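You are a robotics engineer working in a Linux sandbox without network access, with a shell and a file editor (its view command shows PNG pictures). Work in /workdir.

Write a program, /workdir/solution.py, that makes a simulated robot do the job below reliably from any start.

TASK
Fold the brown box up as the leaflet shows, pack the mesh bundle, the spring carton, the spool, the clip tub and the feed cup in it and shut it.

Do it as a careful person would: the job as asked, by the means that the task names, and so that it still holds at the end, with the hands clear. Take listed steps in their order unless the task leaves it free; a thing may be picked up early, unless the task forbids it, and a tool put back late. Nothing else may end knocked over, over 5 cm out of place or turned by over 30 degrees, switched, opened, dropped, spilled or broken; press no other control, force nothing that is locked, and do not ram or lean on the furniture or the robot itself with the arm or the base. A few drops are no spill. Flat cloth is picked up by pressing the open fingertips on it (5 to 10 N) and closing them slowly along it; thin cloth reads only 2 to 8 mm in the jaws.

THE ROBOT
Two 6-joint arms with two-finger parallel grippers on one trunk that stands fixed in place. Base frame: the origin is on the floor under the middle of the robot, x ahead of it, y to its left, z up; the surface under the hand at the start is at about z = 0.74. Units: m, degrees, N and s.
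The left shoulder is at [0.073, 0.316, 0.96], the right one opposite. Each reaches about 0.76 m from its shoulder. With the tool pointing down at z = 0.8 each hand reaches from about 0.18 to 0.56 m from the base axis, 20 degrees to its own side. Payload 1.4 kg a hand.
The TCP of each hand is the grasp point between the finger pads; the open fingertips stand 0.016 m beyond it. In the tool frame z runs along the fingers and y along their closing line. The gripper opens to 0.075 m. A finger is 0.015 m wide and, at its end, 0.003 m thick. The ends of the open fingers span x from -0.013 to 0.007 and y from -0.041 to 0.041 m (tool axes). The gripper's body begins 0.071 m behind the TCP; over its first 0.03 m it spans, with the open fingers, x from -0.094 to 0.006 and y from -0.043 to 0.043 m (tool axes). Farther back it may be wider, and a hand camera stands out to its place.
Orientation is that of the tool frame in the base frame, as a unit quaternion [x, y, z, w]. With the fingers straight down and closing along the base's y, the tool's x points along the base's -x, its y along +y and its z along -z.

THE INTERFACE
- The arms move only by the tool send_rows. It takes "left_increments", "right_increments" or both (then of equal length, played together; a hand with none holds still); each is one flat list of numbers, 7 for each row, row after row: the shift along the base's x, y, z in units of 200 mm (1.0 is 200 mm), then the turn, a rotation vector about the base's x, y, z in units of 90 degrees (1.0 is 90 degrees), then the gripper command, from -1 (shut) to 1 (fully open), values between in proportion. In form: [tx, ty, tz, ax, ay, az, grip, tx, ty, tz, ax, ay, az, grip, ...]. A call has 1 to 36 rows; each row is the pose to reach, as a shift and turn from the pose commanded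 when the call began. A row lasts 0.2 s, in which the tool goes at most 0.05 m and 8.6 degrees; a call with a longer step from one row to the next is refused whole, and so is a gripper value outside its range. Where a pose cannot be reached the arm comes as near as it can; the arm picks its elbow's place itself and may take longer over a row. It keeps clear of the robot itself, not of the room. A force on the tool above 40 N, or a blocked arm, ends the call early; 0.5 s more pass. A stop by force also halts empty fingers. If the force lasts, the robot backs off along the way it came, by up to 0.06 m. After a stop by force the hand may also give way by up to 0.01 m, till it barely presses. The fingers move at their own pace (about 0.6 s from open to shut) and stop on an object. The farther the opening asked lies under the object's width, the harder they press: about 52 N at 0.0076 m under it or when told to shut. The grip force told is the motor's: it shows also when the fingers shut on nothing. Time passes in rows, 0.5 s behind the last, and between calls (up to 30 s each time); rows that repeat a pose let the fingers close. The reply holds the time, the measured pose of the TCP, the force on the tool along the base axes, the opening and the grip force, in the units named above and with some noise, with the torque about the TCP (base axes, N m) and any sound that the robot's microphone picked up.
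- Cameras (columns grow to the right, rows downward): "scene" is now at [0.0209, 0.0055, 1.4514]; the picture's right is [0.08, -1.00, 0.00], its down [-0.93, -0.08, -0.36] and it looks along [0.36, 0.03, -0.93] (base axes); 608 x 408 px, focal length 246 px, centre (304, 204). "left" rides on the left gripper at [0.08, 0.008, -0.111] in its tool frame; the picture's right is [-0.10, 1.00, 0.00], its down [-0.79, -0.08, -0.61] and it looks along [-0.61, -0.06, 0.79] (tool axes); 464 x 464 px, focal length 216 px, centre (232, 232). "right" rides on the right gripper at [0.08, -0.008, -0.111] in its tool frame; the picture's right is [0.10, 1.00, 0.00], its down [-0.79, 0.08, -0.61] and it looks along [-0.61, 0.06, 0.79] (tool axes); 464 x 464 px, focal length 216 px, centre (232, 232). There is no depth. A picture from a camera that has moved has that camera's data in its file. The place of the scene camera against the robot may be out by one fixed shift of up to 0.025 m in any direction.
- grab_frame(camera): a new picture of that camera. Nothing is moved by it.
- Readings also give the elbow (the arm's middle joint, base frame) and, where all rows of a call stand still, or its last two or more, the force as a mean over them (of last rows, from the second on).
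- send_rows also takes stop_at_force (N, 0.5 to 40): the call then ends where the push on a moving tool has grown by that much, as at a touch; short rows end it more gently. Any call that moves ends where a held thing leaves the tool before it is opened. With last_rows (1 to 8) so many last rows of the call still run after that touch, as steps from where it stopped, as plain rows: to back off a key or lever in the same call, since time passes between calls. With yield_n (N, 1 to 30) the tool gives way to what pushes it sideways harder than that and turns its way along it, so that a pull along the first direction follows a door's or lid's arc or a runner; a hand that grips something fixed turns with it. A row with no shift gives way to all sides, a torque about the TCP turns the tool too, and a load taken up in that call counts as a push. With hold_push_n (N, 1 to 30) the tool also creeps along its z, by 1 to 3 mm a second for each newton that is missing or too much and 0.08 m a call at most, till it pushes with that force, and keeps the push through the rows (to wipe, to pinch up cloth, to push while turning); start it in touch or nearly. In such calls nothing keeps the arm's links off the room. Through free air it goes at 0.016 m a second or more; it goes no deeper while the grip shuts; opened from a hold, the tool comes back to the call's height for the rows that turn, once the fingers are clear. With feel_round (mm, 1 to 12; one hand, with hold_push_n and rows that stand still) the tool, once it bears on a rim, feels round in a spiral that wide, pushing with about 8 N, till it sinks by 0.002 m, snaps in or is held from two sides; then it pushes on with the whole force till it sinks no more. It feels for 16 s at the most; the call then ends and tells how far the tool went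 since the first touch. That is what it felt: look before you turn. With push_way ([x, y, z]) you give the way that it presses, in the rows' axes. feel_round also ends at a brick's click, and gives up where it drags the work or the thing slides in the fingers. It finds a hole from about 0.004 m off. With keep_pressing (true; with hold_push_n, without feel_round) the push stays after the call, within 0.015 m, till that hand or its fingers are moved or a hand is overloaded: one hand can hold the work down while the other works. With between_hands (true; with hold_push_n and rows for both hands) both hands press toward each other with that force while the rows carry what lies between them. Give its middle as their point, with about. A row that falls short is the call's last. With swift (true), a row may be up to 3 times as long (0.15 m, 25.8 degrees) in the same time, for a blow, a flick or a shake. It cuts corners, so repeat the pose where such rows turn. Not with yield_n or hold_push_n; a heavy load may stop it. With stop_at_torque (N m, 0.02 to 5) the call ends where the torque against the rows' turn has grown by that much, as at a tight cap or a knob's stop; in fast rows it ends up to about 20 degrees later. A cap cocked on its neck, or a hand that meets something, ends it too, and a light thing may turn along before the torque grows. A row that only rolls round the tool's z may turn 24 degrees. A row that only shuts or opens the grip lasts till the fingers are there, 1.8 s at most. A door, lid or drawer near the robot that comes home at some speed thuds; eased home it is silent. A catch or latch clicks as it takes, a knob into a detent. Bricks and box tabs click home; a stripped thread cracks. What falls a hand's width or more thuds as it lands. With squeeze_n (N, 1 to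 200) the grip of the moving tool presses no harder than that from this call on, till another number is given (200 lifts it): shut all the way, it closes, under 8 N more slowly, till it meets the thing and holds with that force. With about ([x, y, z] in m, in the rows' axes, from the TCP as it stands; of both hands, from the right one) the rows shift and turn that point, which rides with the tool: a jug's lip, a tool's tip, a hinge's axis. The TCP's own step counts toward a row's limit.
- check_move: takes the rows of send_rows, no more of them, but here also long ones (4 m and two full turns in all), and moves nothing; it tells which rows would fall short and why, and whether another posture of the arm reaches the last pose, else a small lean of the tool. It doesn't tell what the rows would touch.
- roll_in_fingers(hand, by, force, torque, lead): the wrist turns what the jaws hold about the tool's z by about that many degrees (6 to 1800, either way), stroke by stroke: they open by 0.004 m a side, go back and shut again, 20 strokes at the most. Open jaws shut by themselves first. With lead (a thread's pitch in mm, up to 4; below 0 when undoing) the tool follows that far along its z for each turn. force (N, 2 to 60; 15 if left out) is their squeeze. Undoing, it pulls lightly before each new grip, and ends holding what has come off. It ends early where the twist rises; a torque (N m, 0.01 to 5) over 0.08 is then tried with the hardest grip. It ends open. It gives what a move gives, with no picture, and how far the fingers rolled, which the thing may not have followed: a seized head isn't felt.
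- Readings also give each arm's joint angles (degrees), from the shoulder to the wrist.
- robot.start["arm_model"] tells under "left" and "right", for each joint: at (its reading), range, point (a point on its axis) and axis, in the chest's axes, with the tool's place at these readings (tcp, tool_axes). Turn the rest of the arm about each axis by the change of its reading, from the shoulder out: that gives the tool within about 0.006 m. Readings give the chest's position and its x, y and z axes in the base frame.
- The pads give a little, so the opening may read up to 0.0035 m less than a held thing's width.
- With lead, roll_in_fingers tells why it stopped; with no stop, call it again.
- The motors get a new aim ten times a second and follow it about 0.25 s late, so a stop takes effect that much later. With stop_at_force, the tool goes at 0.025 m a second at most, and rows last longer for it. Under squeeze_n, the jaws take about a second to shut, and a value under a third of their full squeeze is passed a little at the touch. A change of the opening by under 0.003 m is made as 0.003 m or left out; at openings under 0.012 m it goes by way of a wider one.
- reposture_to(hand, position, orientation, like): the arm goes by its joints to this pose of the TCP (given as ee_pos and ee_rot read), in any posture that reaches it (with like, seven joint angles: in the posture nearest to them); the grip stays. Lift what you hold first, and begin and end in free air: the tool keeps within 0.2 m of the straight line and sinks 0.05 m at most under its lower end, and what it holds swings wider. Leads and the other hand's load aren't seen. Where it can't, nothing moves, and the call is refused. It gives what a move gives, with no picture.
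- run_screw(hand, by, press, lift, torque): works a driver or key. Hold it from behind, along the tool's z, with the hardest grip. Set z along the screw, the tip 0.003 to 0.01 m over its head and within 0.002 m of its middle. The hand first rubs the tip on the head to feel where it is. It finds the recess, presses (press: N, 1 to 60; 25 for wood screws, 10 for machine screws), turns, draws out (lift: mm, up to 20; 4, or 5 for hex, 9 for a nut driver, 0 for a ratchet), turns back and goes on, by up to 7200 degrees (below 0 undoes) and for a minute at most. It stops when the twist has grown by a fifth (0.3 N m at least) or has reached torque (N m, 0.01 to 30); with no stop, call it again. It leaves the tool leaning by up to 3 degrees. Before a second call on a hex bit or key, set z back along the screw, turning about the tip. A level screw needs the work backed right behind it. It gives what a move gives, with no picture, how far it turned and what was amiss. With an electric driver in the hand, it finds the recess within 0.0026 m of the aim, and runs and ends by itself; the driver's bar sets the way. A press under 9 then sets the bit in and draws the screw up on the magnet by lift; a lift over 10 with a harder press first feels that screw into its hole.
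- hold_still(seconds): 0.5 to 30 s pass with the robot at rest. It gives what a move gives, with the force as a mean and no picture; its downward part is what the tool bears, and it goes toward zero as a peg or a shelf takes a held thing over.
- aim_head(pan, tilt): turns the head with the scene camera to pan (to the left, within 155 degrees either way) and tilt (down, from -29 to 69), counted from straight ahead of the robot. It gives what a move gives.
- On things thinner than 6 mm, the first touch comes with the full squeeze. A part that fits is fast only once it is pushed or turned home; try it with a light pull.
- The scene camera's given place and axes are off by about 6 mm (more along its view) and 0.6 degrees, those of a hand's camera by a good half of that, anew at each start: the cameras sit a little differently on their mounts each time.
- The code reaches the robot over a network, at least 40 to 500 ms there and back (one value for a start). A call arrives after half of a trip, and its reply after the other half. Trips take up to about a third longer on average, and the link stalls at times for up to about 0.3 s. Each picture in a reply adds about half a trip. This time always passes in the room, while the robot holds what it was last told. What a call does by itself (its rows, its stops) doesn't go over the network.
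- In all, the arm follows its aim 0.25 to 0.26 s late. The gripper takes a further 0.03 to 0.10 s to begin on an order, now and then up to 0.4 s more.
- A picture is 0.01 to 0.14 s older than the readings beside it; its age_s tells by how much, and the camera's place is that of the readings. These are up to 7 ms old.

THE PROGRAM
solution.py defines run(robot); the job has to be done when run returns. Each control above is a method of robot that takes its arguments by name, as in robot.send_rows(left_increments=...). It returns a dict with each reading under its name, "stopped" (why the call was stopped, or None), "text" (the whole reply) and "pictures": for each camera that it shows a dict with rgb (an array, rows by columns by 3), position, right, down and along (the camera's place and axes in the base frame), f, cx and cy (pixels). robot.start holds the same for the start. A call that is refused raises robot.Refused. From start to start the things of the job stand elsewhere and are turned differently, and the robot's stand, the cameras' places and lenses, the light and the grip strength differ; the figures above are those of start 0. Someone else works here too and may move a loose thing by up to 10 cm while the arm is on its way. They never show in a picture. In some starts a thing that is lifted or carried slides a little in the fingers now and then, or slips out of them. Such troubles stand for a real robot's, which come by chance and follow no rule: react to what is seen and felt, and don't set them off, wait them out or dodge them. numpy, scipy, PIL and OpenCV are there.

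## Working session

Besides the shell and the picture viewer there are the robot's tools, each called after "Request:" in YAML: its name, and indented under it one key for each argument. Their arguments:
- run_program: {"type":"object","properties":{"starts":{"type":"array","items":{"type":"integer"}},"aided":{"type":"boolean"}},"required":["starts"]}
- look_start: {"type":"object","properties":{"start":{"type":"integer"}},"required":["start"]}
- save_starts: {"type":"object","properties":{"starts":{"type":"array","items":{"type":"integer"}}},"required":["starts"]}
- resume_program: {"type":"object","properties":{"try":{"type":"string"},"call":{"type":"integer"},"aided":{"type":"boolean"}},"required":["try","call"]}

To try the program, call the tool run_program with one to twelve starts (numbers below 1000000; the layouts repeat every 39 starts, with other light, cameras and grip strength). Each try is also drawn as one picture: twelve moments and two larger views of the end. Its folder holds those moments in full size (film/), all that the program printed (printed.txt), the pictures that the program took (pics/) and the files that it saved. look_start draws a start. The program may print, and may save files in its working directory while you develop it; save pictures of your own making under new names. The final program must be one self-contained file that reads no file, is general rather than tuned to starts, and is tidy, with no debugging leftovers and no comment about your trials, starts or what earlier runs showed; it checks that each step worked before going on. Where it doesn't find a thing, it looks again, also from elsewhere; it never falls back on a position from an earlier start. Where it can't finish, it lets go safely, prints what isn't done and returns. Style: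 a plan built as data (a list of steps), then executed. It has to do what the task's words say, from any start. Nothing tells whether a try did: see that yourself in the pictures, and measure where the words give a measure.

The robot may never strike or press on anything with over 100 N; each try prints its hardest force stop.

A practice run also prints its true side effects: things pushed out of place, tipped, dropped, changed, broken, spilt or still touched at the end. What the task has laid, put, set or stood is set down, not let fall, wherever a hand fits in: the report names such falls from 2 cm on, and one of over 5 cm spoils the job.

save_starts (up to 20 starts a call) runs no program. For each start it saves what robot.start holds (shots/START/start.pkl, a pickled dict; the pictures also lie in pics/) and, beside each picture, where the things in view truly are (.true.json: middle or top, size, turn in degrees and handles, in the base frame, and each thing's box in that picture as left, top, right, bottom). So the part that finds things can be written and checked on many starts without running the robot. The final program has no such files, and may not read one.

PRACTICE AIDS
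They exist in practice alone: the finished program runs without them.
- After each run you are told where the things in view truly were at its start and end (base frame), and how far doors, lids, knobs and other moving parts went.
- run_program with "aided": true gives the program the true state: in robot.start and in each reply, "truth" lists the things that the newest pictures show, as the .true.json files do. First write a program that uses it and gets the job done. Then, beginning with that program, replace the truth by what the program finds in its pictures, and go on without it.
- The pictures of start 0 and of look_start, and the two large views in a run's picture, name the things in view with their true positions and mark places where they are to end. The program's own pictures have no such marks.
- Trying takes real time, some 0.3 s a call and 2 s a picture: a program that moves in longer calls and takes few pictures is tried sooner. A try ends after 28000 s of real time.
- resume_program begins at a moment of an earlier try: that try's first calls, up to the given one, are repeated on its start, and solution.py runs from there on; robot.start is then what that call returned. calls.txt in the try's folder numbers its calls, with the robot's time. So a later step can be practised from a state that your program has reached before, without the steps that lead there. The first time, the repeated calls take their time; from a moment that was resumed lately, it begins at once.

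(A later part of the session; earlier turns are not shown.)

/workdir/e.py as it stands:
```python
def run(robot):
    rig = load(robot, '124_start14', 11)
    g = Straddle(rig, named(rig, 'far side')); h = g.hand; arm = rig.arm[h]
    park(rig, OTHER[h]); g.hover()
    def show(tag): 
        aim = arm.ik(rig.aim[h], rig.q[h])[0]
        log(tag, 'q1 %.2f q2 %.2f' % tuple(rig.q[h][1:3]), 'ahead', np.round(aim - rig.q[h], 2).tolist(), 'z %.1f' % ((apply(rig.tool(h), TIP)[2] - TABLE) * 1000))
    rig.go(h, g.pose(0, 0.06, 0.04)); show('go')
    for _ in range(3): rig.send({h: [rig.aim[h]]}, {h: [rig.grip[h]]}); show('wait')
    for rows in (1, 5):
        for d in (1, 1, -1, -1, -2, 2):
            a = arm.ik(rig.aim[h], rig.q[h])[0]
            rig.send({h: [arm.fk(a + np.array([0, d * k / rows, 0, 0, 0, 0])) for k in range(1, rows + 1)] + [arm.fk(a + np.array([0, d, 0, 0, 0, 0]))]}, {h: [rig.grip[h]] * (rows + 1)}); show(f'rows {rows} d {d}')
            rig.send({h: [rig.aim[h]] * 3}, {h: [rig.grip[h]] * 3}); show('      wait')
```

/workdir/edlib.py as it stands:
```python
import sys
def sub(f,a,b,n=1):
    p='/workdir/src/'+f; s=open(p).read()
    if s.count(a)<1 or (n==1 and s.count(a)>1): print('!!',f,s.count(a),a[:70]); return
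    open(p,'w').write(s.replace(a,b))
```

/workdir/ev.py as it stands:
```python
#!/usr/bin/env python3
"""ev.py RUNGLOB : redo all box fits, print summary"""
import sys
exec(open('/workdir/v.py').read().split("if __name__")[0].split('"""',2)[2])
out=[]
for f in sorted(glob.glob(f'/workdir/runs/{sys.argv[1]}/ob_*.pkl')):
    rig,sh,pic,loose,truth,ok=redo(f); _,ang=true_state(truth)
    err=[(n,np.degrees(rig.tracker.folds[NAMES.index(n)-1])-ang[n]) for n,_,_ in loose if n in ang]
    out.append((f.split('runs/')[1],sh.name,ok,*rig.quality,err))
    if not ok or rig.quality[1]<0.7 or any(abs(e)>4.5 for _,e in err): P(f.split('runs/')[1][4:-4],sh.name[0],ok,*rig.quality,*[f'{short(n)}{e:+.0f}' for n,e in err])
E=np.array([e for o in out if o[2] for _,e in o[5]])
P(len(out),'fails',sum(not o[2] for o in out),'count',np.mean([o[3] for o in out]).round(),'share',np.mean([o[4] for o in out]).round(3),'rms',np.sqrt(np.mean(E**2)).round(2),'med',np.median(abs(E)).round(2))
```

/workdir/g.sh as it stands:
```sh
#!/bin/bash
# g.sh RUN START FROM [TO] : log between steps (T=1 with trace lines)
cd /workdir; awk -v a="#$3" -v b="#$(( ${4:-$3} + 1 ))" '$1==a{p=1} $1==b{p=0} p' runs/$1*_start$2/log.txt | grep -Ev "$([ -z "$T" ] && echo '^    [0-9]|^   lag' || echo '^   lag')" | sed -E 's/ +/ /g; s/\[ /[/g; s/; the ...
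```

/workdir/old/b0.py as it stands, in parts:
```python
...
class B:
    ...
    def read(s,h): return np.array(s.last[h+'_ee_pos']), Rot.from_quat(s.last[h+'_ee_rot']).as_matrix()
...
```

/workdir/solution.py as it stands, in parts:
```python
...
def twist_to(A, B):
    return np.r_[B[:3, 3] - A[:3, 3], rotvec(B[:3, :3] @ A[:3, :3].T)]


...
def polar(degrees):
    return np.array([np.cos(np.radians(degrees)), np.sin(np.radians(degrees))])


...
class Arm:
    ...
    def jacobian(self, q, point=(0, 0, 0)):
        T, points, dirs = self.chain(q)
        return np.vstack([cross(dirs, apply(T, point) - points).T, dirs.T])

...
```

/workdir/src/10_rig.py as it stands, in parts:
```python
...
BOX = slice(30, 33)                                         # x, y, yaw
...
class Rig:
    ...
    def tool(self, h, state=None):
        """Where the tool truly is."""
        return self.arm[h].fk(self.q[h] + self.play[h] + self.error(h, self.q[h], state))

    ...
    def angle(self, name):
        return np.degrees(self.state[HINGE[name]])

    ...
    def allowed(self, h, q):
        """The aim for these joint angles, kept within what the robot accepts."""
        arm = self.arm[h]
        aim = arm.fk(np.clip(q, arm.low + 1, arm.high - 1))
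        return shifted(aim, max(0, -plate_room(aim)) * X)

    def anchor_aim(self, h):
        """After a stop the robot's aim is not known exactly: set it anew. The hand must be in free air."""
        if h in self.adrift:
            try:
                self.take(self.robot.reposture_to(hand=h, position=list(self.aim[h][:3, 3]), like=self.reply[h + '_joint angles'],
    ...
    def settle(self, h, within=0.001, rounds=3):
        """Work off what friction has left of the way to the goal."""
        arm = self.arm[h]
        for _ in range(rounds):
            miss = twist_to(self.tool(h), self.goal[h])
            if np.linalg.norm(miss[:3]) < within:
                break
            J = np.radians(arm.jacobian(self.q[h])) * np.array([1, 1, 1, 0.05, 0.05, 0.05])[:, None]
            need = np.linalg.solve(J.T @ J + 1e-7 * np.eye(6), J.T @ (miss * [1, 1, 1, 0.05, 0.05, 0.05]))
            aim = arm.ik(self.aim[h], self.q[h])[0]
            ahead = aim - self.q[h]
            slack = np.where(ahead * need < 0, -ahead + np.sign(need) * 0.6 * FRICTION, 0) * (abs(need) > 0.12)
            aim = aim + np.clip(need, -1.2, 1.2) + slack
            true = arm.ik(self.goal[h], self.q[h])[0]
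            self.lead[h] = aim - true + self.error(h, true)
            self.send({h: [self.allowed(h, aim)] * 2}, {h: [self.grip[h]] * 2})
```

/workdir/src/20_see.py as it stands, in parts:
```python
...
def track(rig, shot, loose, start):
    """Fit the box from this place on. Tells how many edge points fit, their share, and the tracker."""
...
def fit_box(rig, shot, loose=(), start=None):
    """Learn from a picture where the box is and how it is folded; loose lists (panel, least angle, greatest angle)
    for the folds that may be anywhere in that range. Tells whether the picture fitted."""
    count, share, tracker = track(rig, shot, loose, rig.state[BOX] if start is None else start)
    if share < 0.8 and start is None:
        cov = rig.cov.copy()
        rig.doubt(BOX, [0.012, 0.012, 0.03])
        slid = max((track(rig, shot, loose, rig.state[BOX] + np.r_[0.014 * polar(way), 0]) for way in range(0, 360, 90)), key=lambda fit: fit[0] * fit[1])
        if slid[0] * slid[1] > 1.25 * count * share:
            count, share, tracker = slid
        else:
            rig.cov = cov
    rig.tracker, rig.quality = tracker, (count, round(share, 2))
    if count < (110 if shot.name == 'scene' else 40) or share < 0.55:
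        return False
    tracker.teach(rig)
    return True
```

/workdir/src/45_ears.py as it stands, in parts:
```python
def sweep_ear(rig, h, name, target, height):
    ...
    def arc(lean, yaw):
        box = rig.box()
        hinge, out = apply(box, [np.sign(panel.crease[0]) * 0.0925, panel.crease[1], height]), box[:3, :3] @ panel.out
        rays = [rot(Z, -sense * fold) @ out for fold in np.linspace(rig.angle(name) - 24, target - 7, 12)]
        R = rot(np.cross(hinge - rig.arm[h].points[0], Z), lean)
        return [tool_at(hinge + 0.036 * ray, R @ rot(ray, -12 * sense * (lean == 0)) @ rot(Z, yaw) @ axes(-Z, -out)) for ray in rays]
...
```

```bash
cd /workdir; python3 - <<'E'
exec(open('/workdir/edlib.py').read())
sub('20_see.py', """        slid = max((track(rig, shot, loose, rig.state[BOX] + np.r_[0.014 * polar(way), 0]) for way in range(0, 360, 90)), key=lambda fit: fit[0] * fit[1])
        if slid[0] * slid[1] > 1.25 * count * share:
""", """        shifts = [np.r_[far * polar(way), 0] for far in (0.014, 0.028) for way in range(0, 360, 90)]
        slid = max((track(rig, shot, loose, rig.state[BOX] + shift) for shift in shifts), key=lambda fit: fit[0] * fit[1])
        if slid[0] >= 60 and slid[0] * slid[1] > 1.25 * count * share:
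""")
sub('45_ears.py', "rig.angle(name) - 24, target - 7, 12)", "rig.angle(name) - 34, target - 7, 12)")
sub('10_rig.py', """        arm = self.arm[h]
        for _ in range(rounds):
            miss = twist_to(self.tool(h), self.goal[h])
            if np.linalg.norm(miss[:3]) < within:
                break
            J = np.radians(arm.jacobian(self.q[h])) * np.array([1, 1, 1, 0.05, 0.05, 0.05])[:, None]
            need = np.linalg.solve(J.T @ J + 1e-7 * np.eye(6), J.T @ (miss * [1, 1, 1, 0.05, 0.05, 0.05]))
""", """        arm, weight = self.arm[h], np.repeat([1, 0.05], 3)
        for _ in range(rounds):
            miss = weight * twist_to(self.tool(h), self.goal[h])
            if np.linalg.norm(miss[:3]) < within:
                break
            J = weight[:, None] * np.radians(arm.jacobian(self.q[h]))
            need = np.linalg.solve(J.T @ J + 3e-7 * np.eye(6), J.T @ miss)
""")
sub('10_rig.py', "aim = aim + np.clip(need, -1.2, 1.2) + slack", "aim = aim + need / max(1, abs(need).max() / 1.2) + slack")
E
cat > fin.sh <<'E'
#!/bin/bash
# final build: no dev parts
cd /workdir; cat src/[0-9]*.py | grep -v -e 'rig.tracker, rig.quality' -e 'self.last = panel' > solution.py; python3 -m py_compile solution.py
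E
chmod +x fin.sh; printf "TRACE=1\ndef run(robot): dev_run(robot)\n" > e.py; ./mk.sh e.py; ./ev.py '124*' | tail -25; grep -n '^#1[12]' runs/124*_start14/log.txt
```

```text
start20/ob_0568 l True 127 0.88 FW-5
start20/ob_0650 r True 136 0.97 LLW-6
start31/ob_0350 r True 73 0.85 LS-34
start31/ob_0373 r True 66 0.87 LS-5
start31/ob_0410 r True 82 0.75 LFE-5
start31/ob_0412 r True 88 0.9 LFE-13
start31/ob_0469 r True 118 0.66 IW+0
start4/ob_0030 r True 108 0.69
start4/ob_0163 r True 122 0.9 RS-5
start4/ob_0201 r True 97 0.69 RS+2
start4/ob_0212 r True 105 0.66 RS+3
start4/ob_0398 r True 101 0.83 LS+6
start4/ob_0699 l True 129 0.69 LLW+3
start4/ob_0732 l True 126 0.89 FL+8
start4/ob_0746 l True 130 0.92 FL+6
start4/ob_0757 l True 138 0.79 FL+5
start4/ob_0764 l True 137 0.65
start4/ob_0765 l True 138 0.63
start6/ob_0402 r True 106 0.56
start6/ob_0471 r True 169 0.91 FW-5
start6/ob_0887 s True 385 0.98 BW+5
start7/ob_0434 r True 105 0.64
start7/ob_0509 r True 135 0.88 FW-5
start7/ob_0749 r True 110 0.65
818 fails 2 count 157.0 share 0.913 rms 6.85 med 1.38
223:#11 fold the far side up @190 t392
314:#12 fold the near side up @275 t576
```

```bash
cd /workdir; ./ev.py '124*' > /tmp/ev.txt; grep -E 'False|[A-Z][+-][0-9]{2}' /tmp/ev.txt; ./g.sh 124 31 12 | head -40
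```

```text
start1/ob_0448 s True 390 0.89 FW-50 WT+78 IW-4
start10/ob_0268 l False 29 0.56 RS-12
start10/ob_0269 l False 36 0.9 RS+33
start18/ob_0519 s True 405 0.9 FW-54 WT+78 IW-4
start20/ob_0505 l True 131 0.81 FW-10
start31/ob_0350 r True 73 0.85 LS-34
start31/ob_0412 r True 88 0.9 LFE-13
#12 fold the near side up @299 t565
 304 l 131 0.98 (405 -122 5) e[-5 4 0.7] RS=85/80
 321 s 226 0.98 (402 -123 4) e[-9 3 0.4]
 323 r 64 0.83 (403 -121 3) e[-8 5 -0.3]
 336 r 65 0.86 (405 -122 3) e[-8 4 0.1] LS=13/15
 350 r 73 0.85 (404 -124 3) e[-9 2 0.2] LS=-6/28
 ! 366 ['row 2 (right hand): LEFT', [0, 5]] 
 373 r 66 0.87 (404 -123 3) e[-7 3 0.2] LS=32/37
 ! 380 ['row 25 (right hand): LEFT', [0, 5]] 
 ! 381 ['row 7 (right hand): the arm was blocked (hand on something outside)', [1, 1]] 
 387 r 81 0.67 (409 -121 0) e[-21 9 -0.1] LS=90/73
```

Request:
run_program:
  starts: [0,2,3,5,8,9,11,12,15,16,17,22]
  aided: true

```text
start 0: the program ran to its end; ended at 1951 s after 885 calls; force stops 3, the hardest at 40 N; side effects: none; picture: runs/129_start0/film.png
truly, at the start (base frame, m): brown box middle [0.38, 0.136, 0.741], turned -176.0 degrees; mesh bundle middle [0.323, 0.534, 0.75], turned 56.0 degrees; brown box inside top [0.38, 0.134, 0.743], turned -176.0 degrees; spring carton middle [0.298, -0.258, 0.753], turned 9.0 degrees; spool middle [0.361, 0.371, 0.752], turned 5.0 degrees; clip tub middle [0.489, 0.439, 0.754], turned 139.0 degrees; feed cup middle [0.405, -0.374, 0.755], turned 1.0 degrees; brown box right back ear middle [0.275, 0.021, 0.741], turned to 0.0 degrees (shut 90.0, open 0.0); brown box right lid wing middle [0.291, -0.085, 0.741], turned to 0.0 degrees (shut 90.0, open 0.0); brown box back wall middle [0.387, 0.028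, 0.741], turned to -0.0 degrees (shut 90.0, open 0.0); brown box lid middle [0.394, -0.075, 0.741], turned to 0.0 degrees (shut 90.0, open 0.0); brown box right side middle [0.267, 0.128, 0.741], turned to 0.0 degrees (shut 90.0, open 0.0); brown box lid flap middle [0.401, -0.173, 0.741], turned to 0.0 degrees (shut 90.0, open 0.0); brown box left lid wing middle [0.498, -0.071, 0.741], turned to 0.0 degrees (shut 90.0, open 0.0); brown box left back ear middle [0.5, 0.036, 0.741], turned to 0.0 degrees (shut 90.0, open 0.0); brown box right front ear middle [0.26, 0.238, 0.741], turned to -0.0 degrees (shut 90.0, open 0.0)
truly, at the end (base frame, m): brown box middle [0.333, 0.022, 0.741], turned -178.0 degrees; mesh bundle middle [0.295, -0.017, 0.753], turned 2.0 degrees; brown box inside top [0.333, 0.02, 0.743], turned -178.0 degrees; spring carton middle [0.374, -0.015, 0.756], turned 1.0 degrees; spool middle [0.276, 0.054, 0.755], turned -37.0 degrees; clip tub middle [0.384, 0.056, 0.757], turned 127.0 degrees; feed cup middle [0.331, 0.055, 0.758], turned 19.0 degrees; brown box wall top middle [0.33, 0.106, 0.785], turned to 78.2 degrees (shut 90.0, open 0.0); brown box right front ear middle [0.265, 0.104, 0.763], turned to 89.6 degrees (shut 90.0, open 0.0); brown box front wall middle [0.33, 0.109, 0.763], turned to 89.5 degrees (shut 90.0, open 0.0); brown box inner wall middle [0.33, 0.102, 0.765], turned to 100.6 degrees (shut 90.0, open 0.0); brown box lid flap middle [0.33, 0.098, 0.761], turned to 85.8 degrees (shut 90.0, open 0.0); brown box right back ear middle [0.268, -0.063, 0.763], turned to 91.2 degrees (shut 90.0, open 0.0); brown box back wall middle [0.335, -0.065, 0.763], turned to 88.3 degrees (shut 90.0, open 0.0)
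truly, parts that move: brown box right back ear turns from 90 (shut) to 0 (open) degrees: 0 at the start, -22 to 171.9 on the way, 91.2 at the end; brown box right lid wing turns from 90 (shut) to 0 (open) degrees: 0 at the start, 0 to 164 on the way, 87.5 at the end; brown box back wall turns from 90 (shut) to 0 (open) degrees: -0 at the start, -0.2 to 88.3 on the way, 88.3 at the end; brown box lid turns from 90 (shut) to 0 (open) degrees: 0 at the start, -1.5 to 94.1 on the way, 94 at the end; brown box right side turns from 90 (shut) to 0 (open) degrees: 0 at the start, 0 to 144.3 on the way, 89.5 at the end; brown box lid flap turns from 90 (shut) to 0 (open) degrees: 0 at the start, 0 to 125 on the way, 85.8 at the end; brown box left lid wing turns from 90 (shut) to 0 (open) degrees: 0 at the start, 0 to 163.2 on the way, 87.5 at the end; brown box left back ear turns from 90 (shut) to 0 (open) degrees: 0 at the start, -14.1 to 172 on the way, 95.1 at the end

start 2: the program ran to its end; ended at 2021 s after 1020 calls; force stops 1, the hardest at 40 N; side effects: none; picture: runs/129_start2/film.png
truly, at the start (base frame, m): brown box middle [0.376, 0.065, 0.741], turned 159.0 degrees; mesh bundle middle [0.334, 0.344, 0.75], turned 167.0 degrees; brown box inside top [0.375, 0.063, 0.743], turned 159.0 degrees; spring carton middle [0.305, -0.32, 0.753], turned 103.0 degrees; spool middle [0.509, 0.331, 0.752], turned -83.0 degrees; clip tub middle [0.543, 0.184, 0.754], turned 6.0 degrees; feed cup middle [0.504, -0.233, 0.755], turned 66.0 degrees; brown box right front ear middle [0.309, 0.208, 0.741], turned to -0.0 degrees (shut 90.0, open 0.0); brown box right back ear middle [0.232, 0.004, 0.741], turned to 0.0 degrees (shut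 90.0, open 0.0); brown box front wall middle [0.414, 0.166, 0.741], turned to -0.0 degrees (shut 90.0, open 0.0); brown box back wall middle [0.337, -0.037, 0.741], turned to -0.0 degrees (shut 90.0, open 0.0); brown box wall top middle [0.423, 0.189, 0.741], turned to -0.0 degrees (shut 90.0, open 0.0); brown box right lid wing middle [0.203, -0.099, 0.741], turned to 0.0 degrees (shut 90.0, open 0.0); brown box inner wall middle [0.431, 0.212, 0.741], turned to 0.0 degrees (shut 90.0, open 0.0); brown box lid middle [0.301, -0.133, 0.741], turned to 0.0 degrees (shut 90.0, open 0.0); brown box right side middle [0.27, 0.105, 0.741], turned to 0.0 degrees (shut 90.0, open 0.0)
truly, at the end (base frame, m): brown box middle [0.32, -0.008, 0.741], turned -179.0 degrees; mesh bundle middle [0.285, -0.047, 0.753], turned -178.0 degrees; brown box inside top [0.32, -0.01, 0.743], turned -179.0 degrees; spring carton middle [0.364, -0.048, 0.756], turned -179.0 degrees; spool middle [0.265, 0.025, 0.755], turned -95.0 degrees; clip tub middle [0.374, 0.028, 0.757], turned -80.0 degrees; feed cup middle [0.318, 0.025, 0.758], turned 52.0 degrees; brown box wall top middle [0.319, 0.076, 0.785], turned to 77.1 degrees (shut 90.0, open 0.0); brown box right back ear middle [0.254, -0.092, 0.763], turned to 90.0 degrees (shut 90.0, open 0.0); brown box right front ear middle [0.254, 0.074, 0.763], turned to 89.6 degrees (shut 90.0, open 0.0); brown box front wall middle [0.319, 0.079, 0.763], turned to 89.5 degrees (shut 90.0, open 0.0); brown box back wall middle [0.322, -0.096, 0.763], turned to 87.4 degrees (shut 90.0, open 0.0); brown box inner wall middle [0.319, 0.072, 0.765], turned to 101.8 degrees (shut 90.0, open 0.0); brown box lid flap middle [0.319, 0.067, 0.761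], turned to 84.7 degrees (shut 90.0, open 0.0)
truly, parts that move: brown box right front ear turns from 90 (shut) to 0 (open) degrees: -0 at the start, -21.3 to 155.8 on the way, 89.6 at the end; brown box right back ear turns from 90 (shut) to 0 (open) degrees: 0 at the start, -21.3 to 172 on the way, 90 at the end; brown box front wall turns from 90 (shut) to 0 (open) degrees: -0 at the start, -0.7 to 90.8 on the way, 89.5 at the end; brown box back wall turns from 90 (shut) to 0 (open) degrees: -0 at the start, -0.4 to 87.4 on the way, 87.4 at the end; brown box wall top turns from 90 (shut) to 0 (open) degrees: -0 at the start, -1.3 to 79.5 on the way, 77.1 at the end; brown box right lid wing turns from 90 (shut) to 0 (open) degrees: 0 at the start, 0 to 164.4 on the way, 87.5 at the end; brown box inner wall turns from 90 (shut) to 0 (open) degrees: 0 at the start, 0 to 130.5 on the way, 101.8 at the end; brown box lid turns from 90 (shut) to 0 (open) degrees: 0 at the start, -1.5 to 95 on the way, 94.9 at the end

start 3: the program ran to its end; ended at 1856 s after 905 calls; force stops 2, the hardest at 40 N; side effects: none; picture: runs/129_start3/film.png
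truly, at the start (base frame, m): brown box middle [0.312, -0.078, 0.741], turned 159.0 degrees; mesh bundle middle [0.281, 0.224, 0.75], turned -156.0 degrees; brown box inside top [0.312, -0.08, 0.743], turned 159.0 degrees; spring carton middle [0.246, -0.516, 0.753], turned 37.0 degrees; spool middle [0.555, 0.329, 0.752], turned -146.0 degrees; clip tub middle [0.38, 0.2, 0.754], turned 22.0 degrees; feed cup middle [0.443, -0.47, 0.755], turned 98.0 degrees; brown box left back ear middle [0.379, -0.219, 0.741], turned to 0.0 degrees (shut 90.0, open 0.0); brown box inner wall middle [0.369, 0.069, 0.741], turned to 0.0 degrees (shut 90.0, open 0.0); brown box back wall middle [0.273, -0.179, 0.741], turned to -0.0 degrees (shut 90.0, open 0.0); brown box right front ear middle [0.247, 0.066, 0.741], turned to -0.0 degrees (shut 90.0, open 0.0); brown box wall top middle [0.36, 0.046, 0.741], turned to -0.0 degrees (shut 90.0, open 0.0); brown box front wall middle [0.351, 0.023, 0.741], turned to -0.0 degrees (shut 90.0, open 0.0); brown box left side middle [0.418, -0.119, 0.741], turned to 0.0 degrees (shut 90.0, open 0.0); brown box left lid wing middle [0.332, -0.315, 0.741], turned to 0.0 degrees (shut 90.0, open 0.0); brown box lid middle [0.236, -0.275, 0.741], turned to 0.0 degrees (shut 90.0, open 0.0)
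truly, at the end (base frame, m): brown box middle [0.321, -0.028, 0.741], turned -178.0 degrees; mesh bundle middle [0.285, -0.068, 0.753], turned -178.0 degrees; brown box inside top [0.322, -0.03, 0.743], turned -178.0 degrees; spring carton middle [0.368, -0.068, 0.756], turned 1.0 degrees; spool middle [0.264, 0.004, 0.755], turned -69.0 degrees; clip tub middle [0.372, 0.01, 0.757], turned 24.0 degrees; feed cup middle [0.321, 0.005, 0.758], turned 130.0 degrees; brown box right back ear middle [0.257, -0.113, 0.763], turned to 91.4 degrees (shut 90.0, open 0.0); brown box back wall middle [0.325, -0.115, 0.763], turned to 88.3 degrees (shut 90.0, open 0.0); brown box wall top middle [0.318, 0.055, 0.785], turned to 77.2 degrees (shut 90.0, open 0.0); brown box left back ear middle [0.392, -0.108, 0.763], turned to 91.4 degrees (shut 90.0, open 0.0); brown box front wall middle [0.318, 0.059, 0.763], turned to 89.5 degrees (shut 90.0, open 0.0); brown box inner wall middle [0.318, 0.052, 0.765], turned to 101.6 degrees (shut 90.0, open 0.0)
truly, parts that move: brown box left back ear turns from 90 (shut) to 0 (open) degrees: 0 at the start, -11.8 to 172 on the way, 91.4 at the end; brown box inner wall turns from 90 (shut) to 0 (open) degrees: 0 at the start, 0 to 130.5 on the way, 101.6 at the end; brown box back wall turns from 90 (shut) to 0 (open) degrees: -0 at the start, -0.5 to 88.3 on the way, 88.3 at the end; brown box right front ear turns from 90 (shut) to 0 (open) degrees: -0 at the start, -29.3 to 159 on the way, 89.6 at the end; brown box wall top turns from 90 (shut) to 0 (open) degrees: -0 at the start, -1.2 to 80.6 on the way, 77.2 at the end; brown box front wall turns from 90 (shut) to 0 (open) degrees: -0 at the start, -12.4 to 91 on the way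, 89.5 at the end; brown box left side turns from 90 (shut) to 0 (open) degrees: 0 at the start, 0 to 140.2 on the way, 89.5 at the end; brown box left lid wing turns from 90 (shut) to 0 (open) degrees: 0 at the start, 0 to 164.8 on the way, 88.8 at the end

start 5: the program ran to its end; ended at 1904 s after 841 calls; force stops 1, the hardest at 40 N; side effects: none; picture: runs/129_start5/film.png
truly, at the start (base frame, m): brown box middle [0.343, -0.027, 0.741], turned -162.0 degrees; mesh bundle middle [0.259, 0.275, 0.75], turned -60.0 degrees; brown box inside top [0.343, -0.029, 0.743], turned -162.0 degrees; spring carton middle [0.457, -0.391, 0.753], turned -173.0 degrees; spool middle [0.494, 0.319, 0.752], turned 176.0 degrees; clip tub middle [0.378, 0.394, 0.754], turned 156.0 degrees; feed cup middle [0.556, -0.404, 0.755], turned -154.0 degrees; brown box left front ear middle [0.415, 0.113, 0.741], turned to -0.0 degrees (shut 90.0, open 0.0); brown box inner wall middle [0.293, 0.123, 0.741], turned to 0.0 degrees (shut 90.0, open 0.0); brown box wall top middle [0.301, 0.099, 0.741], turned to -0.0 degrees (shut 90.0, open 0.0); brown box front wall middle [0.309, 0.076, 0.741], turned to -0.0 degrees (shut 90.0, open 0.0); brown box left side middle [0.45, 0.009, 0.741], turned to 0.0 degrees (shut 90.0, open 0.0); brown box right front ear middle [0.201, 0.042, 0.741], turned to -0.0 degrees (shut 90.0, open 0.0); brown box right lid wing middle [0.312, -0.263, 0.741], turned to 0.0 degrees (shut 90.0, open 0.0); brown box right side middle [0.235, -0.063, 0.741], turned to 0.0 degrees (shut 90.0, open 0.0); brown box lid flap middle [0.441, -0.321, 0.741], turned to 0.0 degrees (shut 90.0, open 0.0)
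truly, at the end (base frame, m): brown box middle [0.336, -0.006, 0.741], turned -172.0 degrees; mesh bundle middle [0.303, -0.049, 0.753], turned 8.0 degrees; brown box inside top [0.337, -0.008, 0.743], turned -172.0 degrees; spring carton middle [0.384, -0.039, 0.756], turned -173.0 degrees; spool middle [0.277, 0.02, 0.755], turned 141.0 degrees; clip tub middle [0.384, 0.034, 0.757], turned 147.0 degrees; feed cup middle [0.332, 0.026, 0.758], turned -58.0 degrees; brown box right back ear middle [0.281, -0.098, 0.763], turned to 90.0 degrees (shut 90.0, open 0.0); brown box back wall middle [0.348, -0.093, 0.763], turned to 87.4 degrees (shut 90.0, open 0.0); brown box wall top middle [0.325, 0.077, 0.785], turned to 78.7 degrees (shut 90.0, open 0.0); brown box right front ear middle [0.261, 0.068, 0.763], turned to 89.5 degrees (shut 90.0, open 0.0); brown box front wall middle [0.325, 0.08, 0.763], turned to 89.4 degrees (shut 90.0, open 0.0); brown box inner wall middle [0.326, 0.073, 0.765], turned to 100.2 degrees (shut 90.0, open 0.0); brown box lid flap middle [0.326, 0.068, 0.761], turned to 84.8 degrees (shut 90.0, open 0.0); brown box left back ear middle [0.414, -0.079, 0.763], turned to 90.0 degrees (shut 90.0, open 0.0)
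truly, parts that move: brown box left front ear turns from 90 (shut) to 0 (open) degrees: -0 at the start, -19.5 to 165 on the way, 89.5 at the end; brown box inner wall turns from 90 (shut) to 0 (open) degrees: 0 at the start, 0 to 130.6 on the way, 100.2 at the end; brown box wall top turns from 90 (shut) to 0 (open) degrees: -0 at the start, -1.1 to 81 on the way, 78.7 at the end; brown box front wall turns from 90 (shut) to 0 (open) degrees: -0 at the start, -0.5 to 90.7 on the way, 89.4 at the end; brown box left side turns from 90 (shut) to 0 (open) degrees: 0 at the start, 0 to 143.4 on the way, 89.6 at the end; brown box right front ear turns from 90 (shut) to 0 (open) degrees: -0 at the start, -29.2 to 158.8 on the way, 89.5 at the end; brown box right lid wing turns from 90 (shut) to 0 (open) degrees: 0 at the start, 0 to 163.2 on the way, 87.5 at the end; brown box right side turns from 90 (shut) to 0 (open) degrees: 0 at the start, 0 to 147.2 on the way, 89.6 at the end

start 8: the program ran to its end; ended at 214 s after 105 calls; force stops 0; side effects: none; picture: runs/129_start8/film.png
truly, at the start (base frame, m): brown box middle [0.378, 0.003, 0.742], turned 159.0 degrees; mesh bundle middle [0.244, 0.248, 0.75], turned -26.0 degrees; brown box inside top [0.378, 0.001, 0.743], turned 159.0 degrees; spring carton middle [0.222, -0.375, 0.753], turned -138.0 degrees; spool middle [0.315, 0.365, 0.752], turned 48.0 degrees; clip tub middle [0.412, 0.221, 0.754], turned 55.0 degrees; feed cup middle [0.368, -0.49, 0.755], turned -31.0 degrees; brown box lid middle [0.303, -0.194, 0.741], turned to 0.0 degrees (shut 90.0, open 0.0); brown box left lid wing middle [0.398, -0.234, 0.742], turned to 0.0 degrees (shut 90.0, open 0.0);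 brown box back wall middle [0.339, -0.098, 0.742], turned to -0.0 degrees (shut 90.0, open 0.0); brown box left back ear middle [0.445, -0.138, 0.742], turned to 0.0 degrees (shut 90.0, open 0.0); brown box lid flap middle [0.267, -0.286, 0.742], turned to 0.0 degrees (shut 90.0, open 0.0); brown box right lid wing middle [0.205, -0.16, 0.741], turned to 0.0 degrees (shut 90.0, open 0.0); brown box right back ear middle [0.234, -0.057, 0.742], turned to 0.0 degrees (shut 90.0, open 0.0); brown box right front ear middle [0.312, 0.146, 0.741], turned to 0.0 degrees (shut 90.0, open 0.0); brown box right side middle [0.273, 0.043, 0.742], turned to 0.0 degrees (shut 90.0, open 0.0)
truly, at the end (base frame, m): brown box middle [0.378, 0.003, 0.742], turned 159.0 degrees; mesh bundle middle [0.42, 0.365, 0.75], turned 1.0 degrees; brown box inside top [0.378, 0.001, 0.743], turned 159.0 degrees; spring carton middle [0.222, -0.375, 0.753], turned -138.0 degrees; spool middle [0.315, 0.365, 0.752], turned 48.0 degrees; clip tub middle [0.412, 0.221, 0.754], turned 55.0 degrees; feed cup middle [0.368, -0.49, 0.755], turned -31.0 degrees; brown box lid flap middle [0.267, -0.286, 0.742], turned to 0.0 degrees (shut 90.0, open 0.0); brown box lid middle [0.303, -0.194, 0.741], turned to 0.0 degrees (shut 90.0, open 0.0); brown box left lid wing middle [0.398, -0.234, 0.742], turned to 0.0 degrees (shut 90.0, open 0.0); brown box right lid wing middle [0.205, -0.16, 0.741], turned to 0.0 degrees (shut 90.0, open 0.0); brown box right front ear middle [0.312, 0.146, 0.741], turned to 0.0 degrees (shut 90.0, open 0.0); brown box back wall middle [0.339, -0.098, 0.742], turned to -0.0 degrees (shut 90.0, open 0.0); brown box inner wall middle [0.435, 0.15, 0.742], turned to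 0.0 degrees (shut 90.0, open 0.0); brown box wall top middle [0.426, 0.127, 0.742], turned to 0.0 degrees (shut 90.0, open 0.0); brown box left back ear middle [0.445, -0.138, 0.742], turned to 0.0 degrees (shut 90.0, open 0.0)
truly, parts that move: brown box lid turns from 90 (shut) to 0 (open) degrees: 0 at the start, 0 to 0 on the way, 0 at the end; brown box left lid wing turns from 90 (shut) to 0 (open) degrees: 0 at the start, 0 to 0 on the way, 0 at the end; brown box back wall turns from 90 (shut) to 0 (open) degrees: -0 at the start, -0 to -0 on the way, -0 at the end; brown box left back ear turns from 90 (shut) to 0 (open) degrees: 0 at the start, 0 to 0 on the way, 0 at the end; brown box lid flap turns from 90 (shut) to 0 (open) degrees: 0 at the start, 0 to 0 on the way, 0 at the end; brown box right lid wing turns from 90 (shut) to 0 (open) degrees: 0 at the start, 0 to 0 on the way, 0 at the end; brown box right back ear turns from 90 (shut) to 0 (open) degrees: 0 at the start, 0 to 0 on the way, 0 at the end; brown box right front ear turns from 90 (shut) to 0 (open) degrees: 0 at the start, 0 to 0 on the way, 0 at the end

start 9: the program ran to its end; ended at 2311 s after 1166 calls; force stops 3, the hardest at 40 N; side effects: none; picture: runs/129_start9/film.png
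truly, at the start (base frame, m): brown box middle [0.394, 0.124, 0.741], turned 175.0 degrees; mesh bundle middle [0.245, 0.384, 0.75], turned -72.0 degrees; brown box inside top [0.394, 0.123, 0.743], turned 175.0 degrees; spring carton middle [0.402, -0.275, 0.753], turned 45.0 degrees; spool middle [0.331, 0.404, 0.752], turned -98.0 degrees; clip tub middle [0.468, 0.414, 0.754], turned -25.0 degrees; feed cup middle [0.52, -0.25, 0.755], turned 77.0 degrees; brown box right front ear middle [0.292, 0.245, 0.741], turned to -0.0 degrees (shut 90.0, open 0.0); brown box wall top middle [0.406, 0.257, 0.741], turned to -0.0 degrees (shut 90.0, open 0.0); brown box inner wall middle [0.409, 0.281, 0.741], turned to 0.0 degrees (shut 90.0, open 0.0); brown box front wall middle [0.404, 0.232, 0.741], turned to -0.0 degrees (shut 90.0, open 0.0); brown box right side middle [0.282, 0.135, 0.741], turned to 0.0 degrees (shut 90.0, open 0.0); brown box lid flap middle [0.366, -0.184, 0.741], turned to 0.0 degrees (shut 90.0, open 0.0); brown box left front ear middle [0.517, 0.224, 0.741], turned to -0.0 degrees (shut 90.0, open 0.0); brown box right back ear middle [0.272, 0.028, 0.741], turned to 0.0 degrees (shut 90.0, open 0.0); brown box left side middle [0.507, 0.114, 0.741], turned to 0.0 degrees (shut 90.0, open 0.0)
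truly, at the end (base frame, m): brown box middle [0.343, 0.01, 0.741], turned 176.0 degrees; mesh bundle middle [0.302, -0.023, 0.753], turned -3.0 degrees; brown box inside top [0.343, 0.009, 0.743], turned 176.0 degrees; spring carton middle [0.384, -0.033, 0.756], turned -5.0 degrees; spool middle [0.287, 0.048, 0.755], turned -129.0 degrees; clip tub middle [0.395, 0.045, 0.757], turned -42.0 degrees; feed cup middle [0.35, 0.043, 0.758], turned 105.0 degrees; brown box wall top middle [0.349, 0.094, 0.785], turned to 75.0 degrees (shut 90.0, open 0.0); brown box right front ear middle [0.284, 0.098, 0.763], turned to 89.6 degrees (shut 90.0, open 0.0); brown box front wall middle [0.349, 0.097, 0.763], turned to 89.6 degrees (shut 90.0, open 0.0); brown box inner wall middle [0.349, 0.09, 0.765], turned to 103.8 degrees (shut 90.0, open 0.0); brown box lid flap middle [0.348, 0.085, 0.761], turned to 84.6 degrees (shut 90.0, open 0.0); brown box right back ear middle [0.27, -0.068, 0.763], turned to 89.8 degrees (shut 90.0, open 0.0); brown box back wall middle [0.336, -0.077, 0.763], turned to 87.3 degrees (shut 90.0, open 0.0); brown box right side middle [0.251, 0.017, 0.763], turned to 89.6 degrees (shut 90.0, open 0.0)
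truly, parts that move: brown box right front ear turns from 90 (shut) to 0 (open) degrees: -0 at the start, -23.8 to 167.4 on the way, 89.6 at the end; brown box wall top turns from 90 (shut) to 0 (open) degrees: -0 at the start, -0.6 to 79.4 on the way, 75 at the end; brown box inner wall turns from 90 (shut) to 0 (open) degrees: 0 at the start, 0 to 130.6 on the way, 103.8 at the end; brown box front wall turns from 90 (shut) to 0 (open) degrees: -0 at the start, -9.2 to 91.4 on the way, 89.6 at the end; brown box right side turns from 90 (shut) to 0 (open) degrees: 0 at the start, 0 to 145 on the way, 89.6 at the end; brown box lid flap turns from 90 (shut) to 0 (open) degrees: 0 at the start, 0 to 118.5 on the way, 84.6 at the end; brown box left front ear turns from 90 (shut) to 0 (open) degrees: -0 at the start, -11.8 to 148.3 on the way, 89.5 at the end; brown box right back ear turns from 90 (shut) to 0 (open) degrees: 0 at the start, -23.8 to 172 on the way, 89.8 at the end

start 11: the program ran to its end; ended at 2035 s after 965 calls; force stops 2, the hardest at 40 N; side effects: none; picture: runs/129_start11/film.png
truly, at the start (base frame, m): brown box middle [0.377, 0.0, 0.741], turned 152.0 degrees; mesh bundle middle [0.327, 0.333, 0.75], turned -59.0 degrees; brown box inside top [0.376, -0.002, 0.743], turned 152.0 degrees; spring carton middle [0.393, -0.487, 0.753], turned 41.0 degrees; spool middle [0.519, 0.219, 0.752], turned 97.0 degrees; clip tub middle [0.355, 0.229, 0.754], turned 56.0 degrees; feed cup middle [0.314, -0.369, 0.755], turned 80.0 degrees; brown box right front ear middle [0.33, 0.151, 0.741], turned to -0.0 degrees (shut 90.0, open 0.0); brown box left lid wing middle [0.366, -0.238, 0.741], turned to 0.0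 degrees (shut 90.0, open 0.0); brown box lid middle [0.277, -0.186, 0.741], turned to 0.0 degrees (shut 90.0, open 0.0); brown box left back ear middle [0.425, -0.149, 0.741], turned to 0.0 degrees (shut 90.0, open 0.0); brown box right side middle [0.278, 0.054, 0.741], turned to 0.0 degrees (shut 90.0, open 0.0); brown box back wall middle [0.326, -0.095, 0.741], turned to -0.0 degrees (shut 90.0, open 0.0); brown box front wall middle [0.429, 0.095, 0.741], turned to -0.0 degrees (shut 90.0, open 0.0); brown box wall top middle [0.44, 0.117, 0.741], turned to -0.0 degrees (shut 90.0, open 0.0); brown box inner wall middle [0.452, 0.138, 0.741], turned to 0.0 degrees (shut 90.0, open 0.0)
truly, at the end (base frame, m): brown box middle [0.336, -0.03, 0.741], turned -179.0 degrees; mesh bundle middle [0.298, -0.068, 0.753], turned 1.0 degrees; brown box inside top [0.336, -0.032, 0.743], turned -179.0 degrees; spring carton middle [0.382, -0.072, 0.756], turned 1.0 degrees; spool middle [0.282, 0.004, 0.755], turned 98.0 degrees; clip tub middle [0.388, 0.002, 0.757], turned 57.0 degrees; feed cup middle [0.337, 0.001, 0.758], turned 111.0 degrees; brown box right back ear middle [0.27, -0.114, 0.763], turned to 91.0 degrees (shut 90.0, open 0.0); brown box back wall middle [0.337, -0.118, 0.763], turned to 88.1 degrees (shut 90.0, open 0.0); brown box wall top middle [0.335, 0.053, 0.785], turned to 78.2 degrees (shut 90.0, open 0.0); brown box left back ear middle [0.404, -0.112, 0.763], turned to 91.0 degrees (shut 90.0, open 0.0); brown box front wall middle [0.335, 0.057, 0.763], turned to 89.5 degrees (shut 90.0, open 0.0); brown box inner wall middle [0.335, 0.05, 0.765], turned to 100.6 degrees (shut 90.0, open 0.0)
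truly, parts that move: brown box right front ear turns from 90 (shut) to 0 (open) degrees: -0 at the start, -22.3 to 158.5 on the way, 89.6 at the end; brown box left lid wing turns from 90 (shut) to 0 (open) degrees: 0 at the start, 0 to 162.3 on the way, 89.9 at the end; brown box lid turns from 90 (shut) to 0 (open) degrees: 0 at the start, -1.5 to 94.2 on the way, 94.1 at the end; brown box left back ear turns from 90 (shut) to 0 (open) degrees: 0 at the start, -10.6 to 172 on the way, 91 at the end; brown box right side turns from 90 (shut) to 0 (open) degrees: 0 at the start, 0 to 144.4 on the way, 89.5 at the end; brown box back wall turns from 90 (shut) to 0 (open) degrees: -0 at the start, -0.3 to 88.1 on the way, 88.1 at the end; brown box front wall turns from 90 (shut) to 0 (open) degrees: -0 at the start, -0.6 to 91.7 on the way, 89.5 at the end; brown box wall top turns from 90 (shut) to 0 (open) degrees: -0 at the start, -1.2 to 81 on the way, 78.2 at the end

start 12: the program ran to its end; ended at 1914 s after 891 calls; force stops 3, the hardest at 40 N; side effects: none; picture: runs/129_start12/film.png
truly, at the start (base frame, m): brown box middle [0.409, -0.05, 0.741], turned 160.0 degrees; mesh bundle middle [0.419, 0.319, 0.75], turned -19.0 degrees; brown box inside top [0.408, -0.052, 0.743], turned 160.0 degrees; spring carton middle [0.455, -0.438, 0.753], turned 129.0 degrees; spool middle [0.586, 0.231, 0.752], turned -11.0 degrees; clip tub middle [0.312, 0.195, 0.754], turned -160.0 degrees; feed cup middle [0.598, -0.355, 0.755], turned 173.0 degrees; brown box right front ear middle [0.34, 0.092, 0.741], turned to -0.0 degrees (shut 90.0, open 0.0); brown box lid flap middle [0.304, -0.342, 0.741], turned to 0.0 degrees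 (shut 90.0, open 0.0); brown box right side middle [0.302, -0.012, 0.741], turned to 0.0 degrees (shut 90.0, open 0.0); brown box wall top middle [0.454, 0.075, 0.741], turned to -0.0 degrees (shut 90.0, open 0.0); brown box inner wall middle [0.462, 0.098, 0.741], turned to 0.0 degrees (shut 90.0, open 0.0); brown box front wall middle [0.445, 0.052, 0.741], turned to -0.0 degrees (shut 90.0, open 0.0); brown box left lid wing middle [0.434, -0.286, 0.741], turned to 0.0 degrees (shut 90.0, open 0.0); brown box lid middle [0.338, -0.249, 0.741], turned to 0.0 degrees (shut 90.0, open 0.0); brown box right back ear middle [0.266, -0.113, 0.741], turned to 0.0 degrees (shut 90.0, open 0.0)
truly, at the end (base frame, m): brown box middle [0.34, -0.03, 0.741], turned 180.0 degrees; mesh bundle middle [0.299, -0.067, 0.753], turned -1.0 degrees; brown box inside top [0.34, -0.032, 0.743], turned 180.0 degrees; spring carton middle [0.38, -0.071, 0.756], turned 180.0 degrees; spool middle [0.287, 0.005, 0.755], turned 108.0 degrees; clip tub middle [0.392, 0.002, 0.757], turned -160.0 degrees; feed cup middle [0.337, 0.001, 0.758], turned -38.0 degrees; brown box right back ear middle [0.272, -0.112, 0.763], turned to 92.8 degrees (shut 90.0, open 0.0); brown box back wall middle [0.339, -0.117, 0.763], turned to 89.4 degrees (shut 90.0, open 0.0); brown box wall top middle [0.34, 0.054, 0.785], turned to 78.6 degrees (shut 90.0, open 0.0); brown box left back ear middle [0.407, -0.112, 0.763], turned to 92.8 degrees (shut 90.0, open 0.0); brown box right front ear middle [0.275, 0.054, 0.763], turned to 89.5 degrees (shut 90.0, open 0.0); brown box front wall middle [0.34, 0.057, 0.763], turned to 89.4 degrees (shut 90.0, open 0.0); brown box inner wall middle [0.34, 0.05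, 0.765], turned to 100.2 degrees (shut 90.0, open 0.0)
truly, parts that move: brown box right front ear turns from 90 (shut) to 0 (open) degrees: -0 at the start, -25.7 to 157.2 on the way, 89.5 at the end; brown box lid flap turns from 90 (shut) to 0 (open) degrees: 0 at the start, 0 to 123.2 on the way, 87.2 at the end; brown box right side turns from 90 (shut) to 0 (open) degrees: 0 at the start, 0 to 145.6 on the way, 89.5 at the end; brown box wall top turns from 90 (shut) to 0 (open) degrees: -0 at the start, -1.2 to 81.3 on the way, 78.6 at the end; brown box inner wall turns from 90 (shut) to 0 (open) degrees: 0 at the start, 0 to 129.4 on the way, 100.2 at the end; brown box front wall turns from 90 (shut) to 0 (open) degrees: -0 at the start, -0.6 to 90.7 on the way, 89.4 at the end; brown box left lid wing turns from 90 (shut) to 0 (open) degrees: 0 at the start, 0 to 167.4 on the way, 91.4 at the end; brown box lid turns from 90 (shut) to 0 (open) degrees: 0 at the start, -1.4 to 93.1 on the way, 92.9 at the end

start 15: the program ran to its end; ended at 1735 s after 915 calls; force stops 1, the hardest at 40 N; side effects: none; picture: runs/129_start15/film.png
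truly, at the start (base frame, m): brown box middle [0.357, 0.178, 0.741], turned -176.0 degrees; mesh bundle middle [0.318, 0.503, 0.75], turned -113.0 degrees; brown box inside top [0.357, 0.176, 0.743], turned -176.0 degrees; spring carton middle [0.412, -0.193, 0.753], turned 178.0 degrees; spool middle [0.33, 0.408, 0.752], turned -98.0 degrees; clip tub middle [0.481, 0.421, 0.754], turned 12.0 degrees; feed cup middle [0.549, -0.202, 0.755], turned 34.0 degrees; brown box right lid wing middle [0.269, -0.043, 0.741], turned to 0.0 degrees (shut 90.0, open 0.0); brown box right back ear middle [0.252, 0.063, 0.741], turned to 0.0 degrees (shut 90.0, open 0.0); brown box lid middle [0.372, -0.033, 0.741], turned to 0.0 degrees (shut 90.0, open 0.0); brown box back wall middle [0.365, 0.07, 0.741], turned to -0.0 degrees (shut 90.0, open 0.0); brown box lid flap middle [0.379, -0.131, 0.741], turned to 0.0 degrees (shut 90.0, open 0.0); brown box inner wall middle [0.346, 0.335, 0.741], turned to 0.0 degrees (shut 90.0, open 0.0); brown box wall top middle [0.348, 0.311, 0.741], turned to -0.0 degrees (shut 90.0, open 0.0); brown box front wall middle [0.35, 0.286, 0.741], turned to -0.0 degrees (shut 90.0, open 0.0); brown box right side middle [0.244, 0.17, 0.741], turned to 0.0 degrees (shut 90.0, open 0.0)
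truly, at the end (base frame, m): brown box middle [0.341, 0.041, 0.741], turned -177.0 degrees; mesh bundle middle [0.303, 0.001, 0.753], turned -177.0 degrees; brown box inside top [0.341, 0.039, 0.743], turned -177.0 degrees; spring carton middle [0.385, 0.002, 0.756], turned -178.0 degrees; spool middle [0.282, 0.071, 0.755], turned -111.0 degrees; clip tub middle [0.391, 0.076, 0.757], turned -2.0 degrees; feed cup middle [0.339, 0.072, 0.758], turned 98.0 degrees; brown box wall top middle [0.337, 0.124, 0.785], turned to 77.1 degrees (shut 90.0, open 0.0); brown box right front ear middle [0.272, 0.121, 0.763], turned to 89.6 degrees (shut 90.0, open 0.0); brown box front wall middle [0.336, 0.128, 0.763], turned to 89.5 degrees (shut 90.0, open 0.0); brown box inner wall middle [0.337, 0.121, 0.765], turned to 101.7 degrees (shut 90.0, open 0.0); brown box lid flap middle [0.337, 0.116, 0.761], turned to 85.1 degrees (shut 90.0, open 0.0); brown box right back ear middle [0.278, -0.045, 0.763], turned to 90.4 degrees (shut 90.0, open 0.0)
truly, parts that move: brown box right lid wing turns from 90 (shut) to 0 (open) degrees: 0 at the start, 0 to 164.8 on the way, 87.5 at the end; brown box right back ear turns from 90 (shut) to 0 (open) degrees: 0 at the start, -22.3 to 172 on the way, 90.4 at the end; brown box lid turns from 90 (shut) to 0 (open) degrees: 0 at the start, -1.4 to 94.6 on the way, 94.6 at the end; brown box back wall turns from 90 (shut) to 0 (open) degrees: -0 at the start, -0.2 to 33.5 on the way, 28 at the end; brown box lid flap turns from 90 (shut) to 0 (open) degrees: 0 at the start, 0 to 127.2 on the way, 85.1 at the end; brown box inner wall turns from 90 (shut) to 0 (open) degrees: 0 at the start, 0 to 130.3 on the way, 101.7 at the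 end; brown box wall top turns from 90 (shut) to 0 (open) degrees: -0 at the start, -1.1 to 79.7 on the way, 77.1 at the end; brown box front wall turns from 90 (shut) to 0 (open) degrees: -0 at the start, -0.6 to 90.7 on the way, 89.5 at the end

start 16: the program ran to its end; ended at 1754 s after 927 calls; force stops 3, the hardest at 40 N; side effects: none; picture: runs/129_start16/film.png
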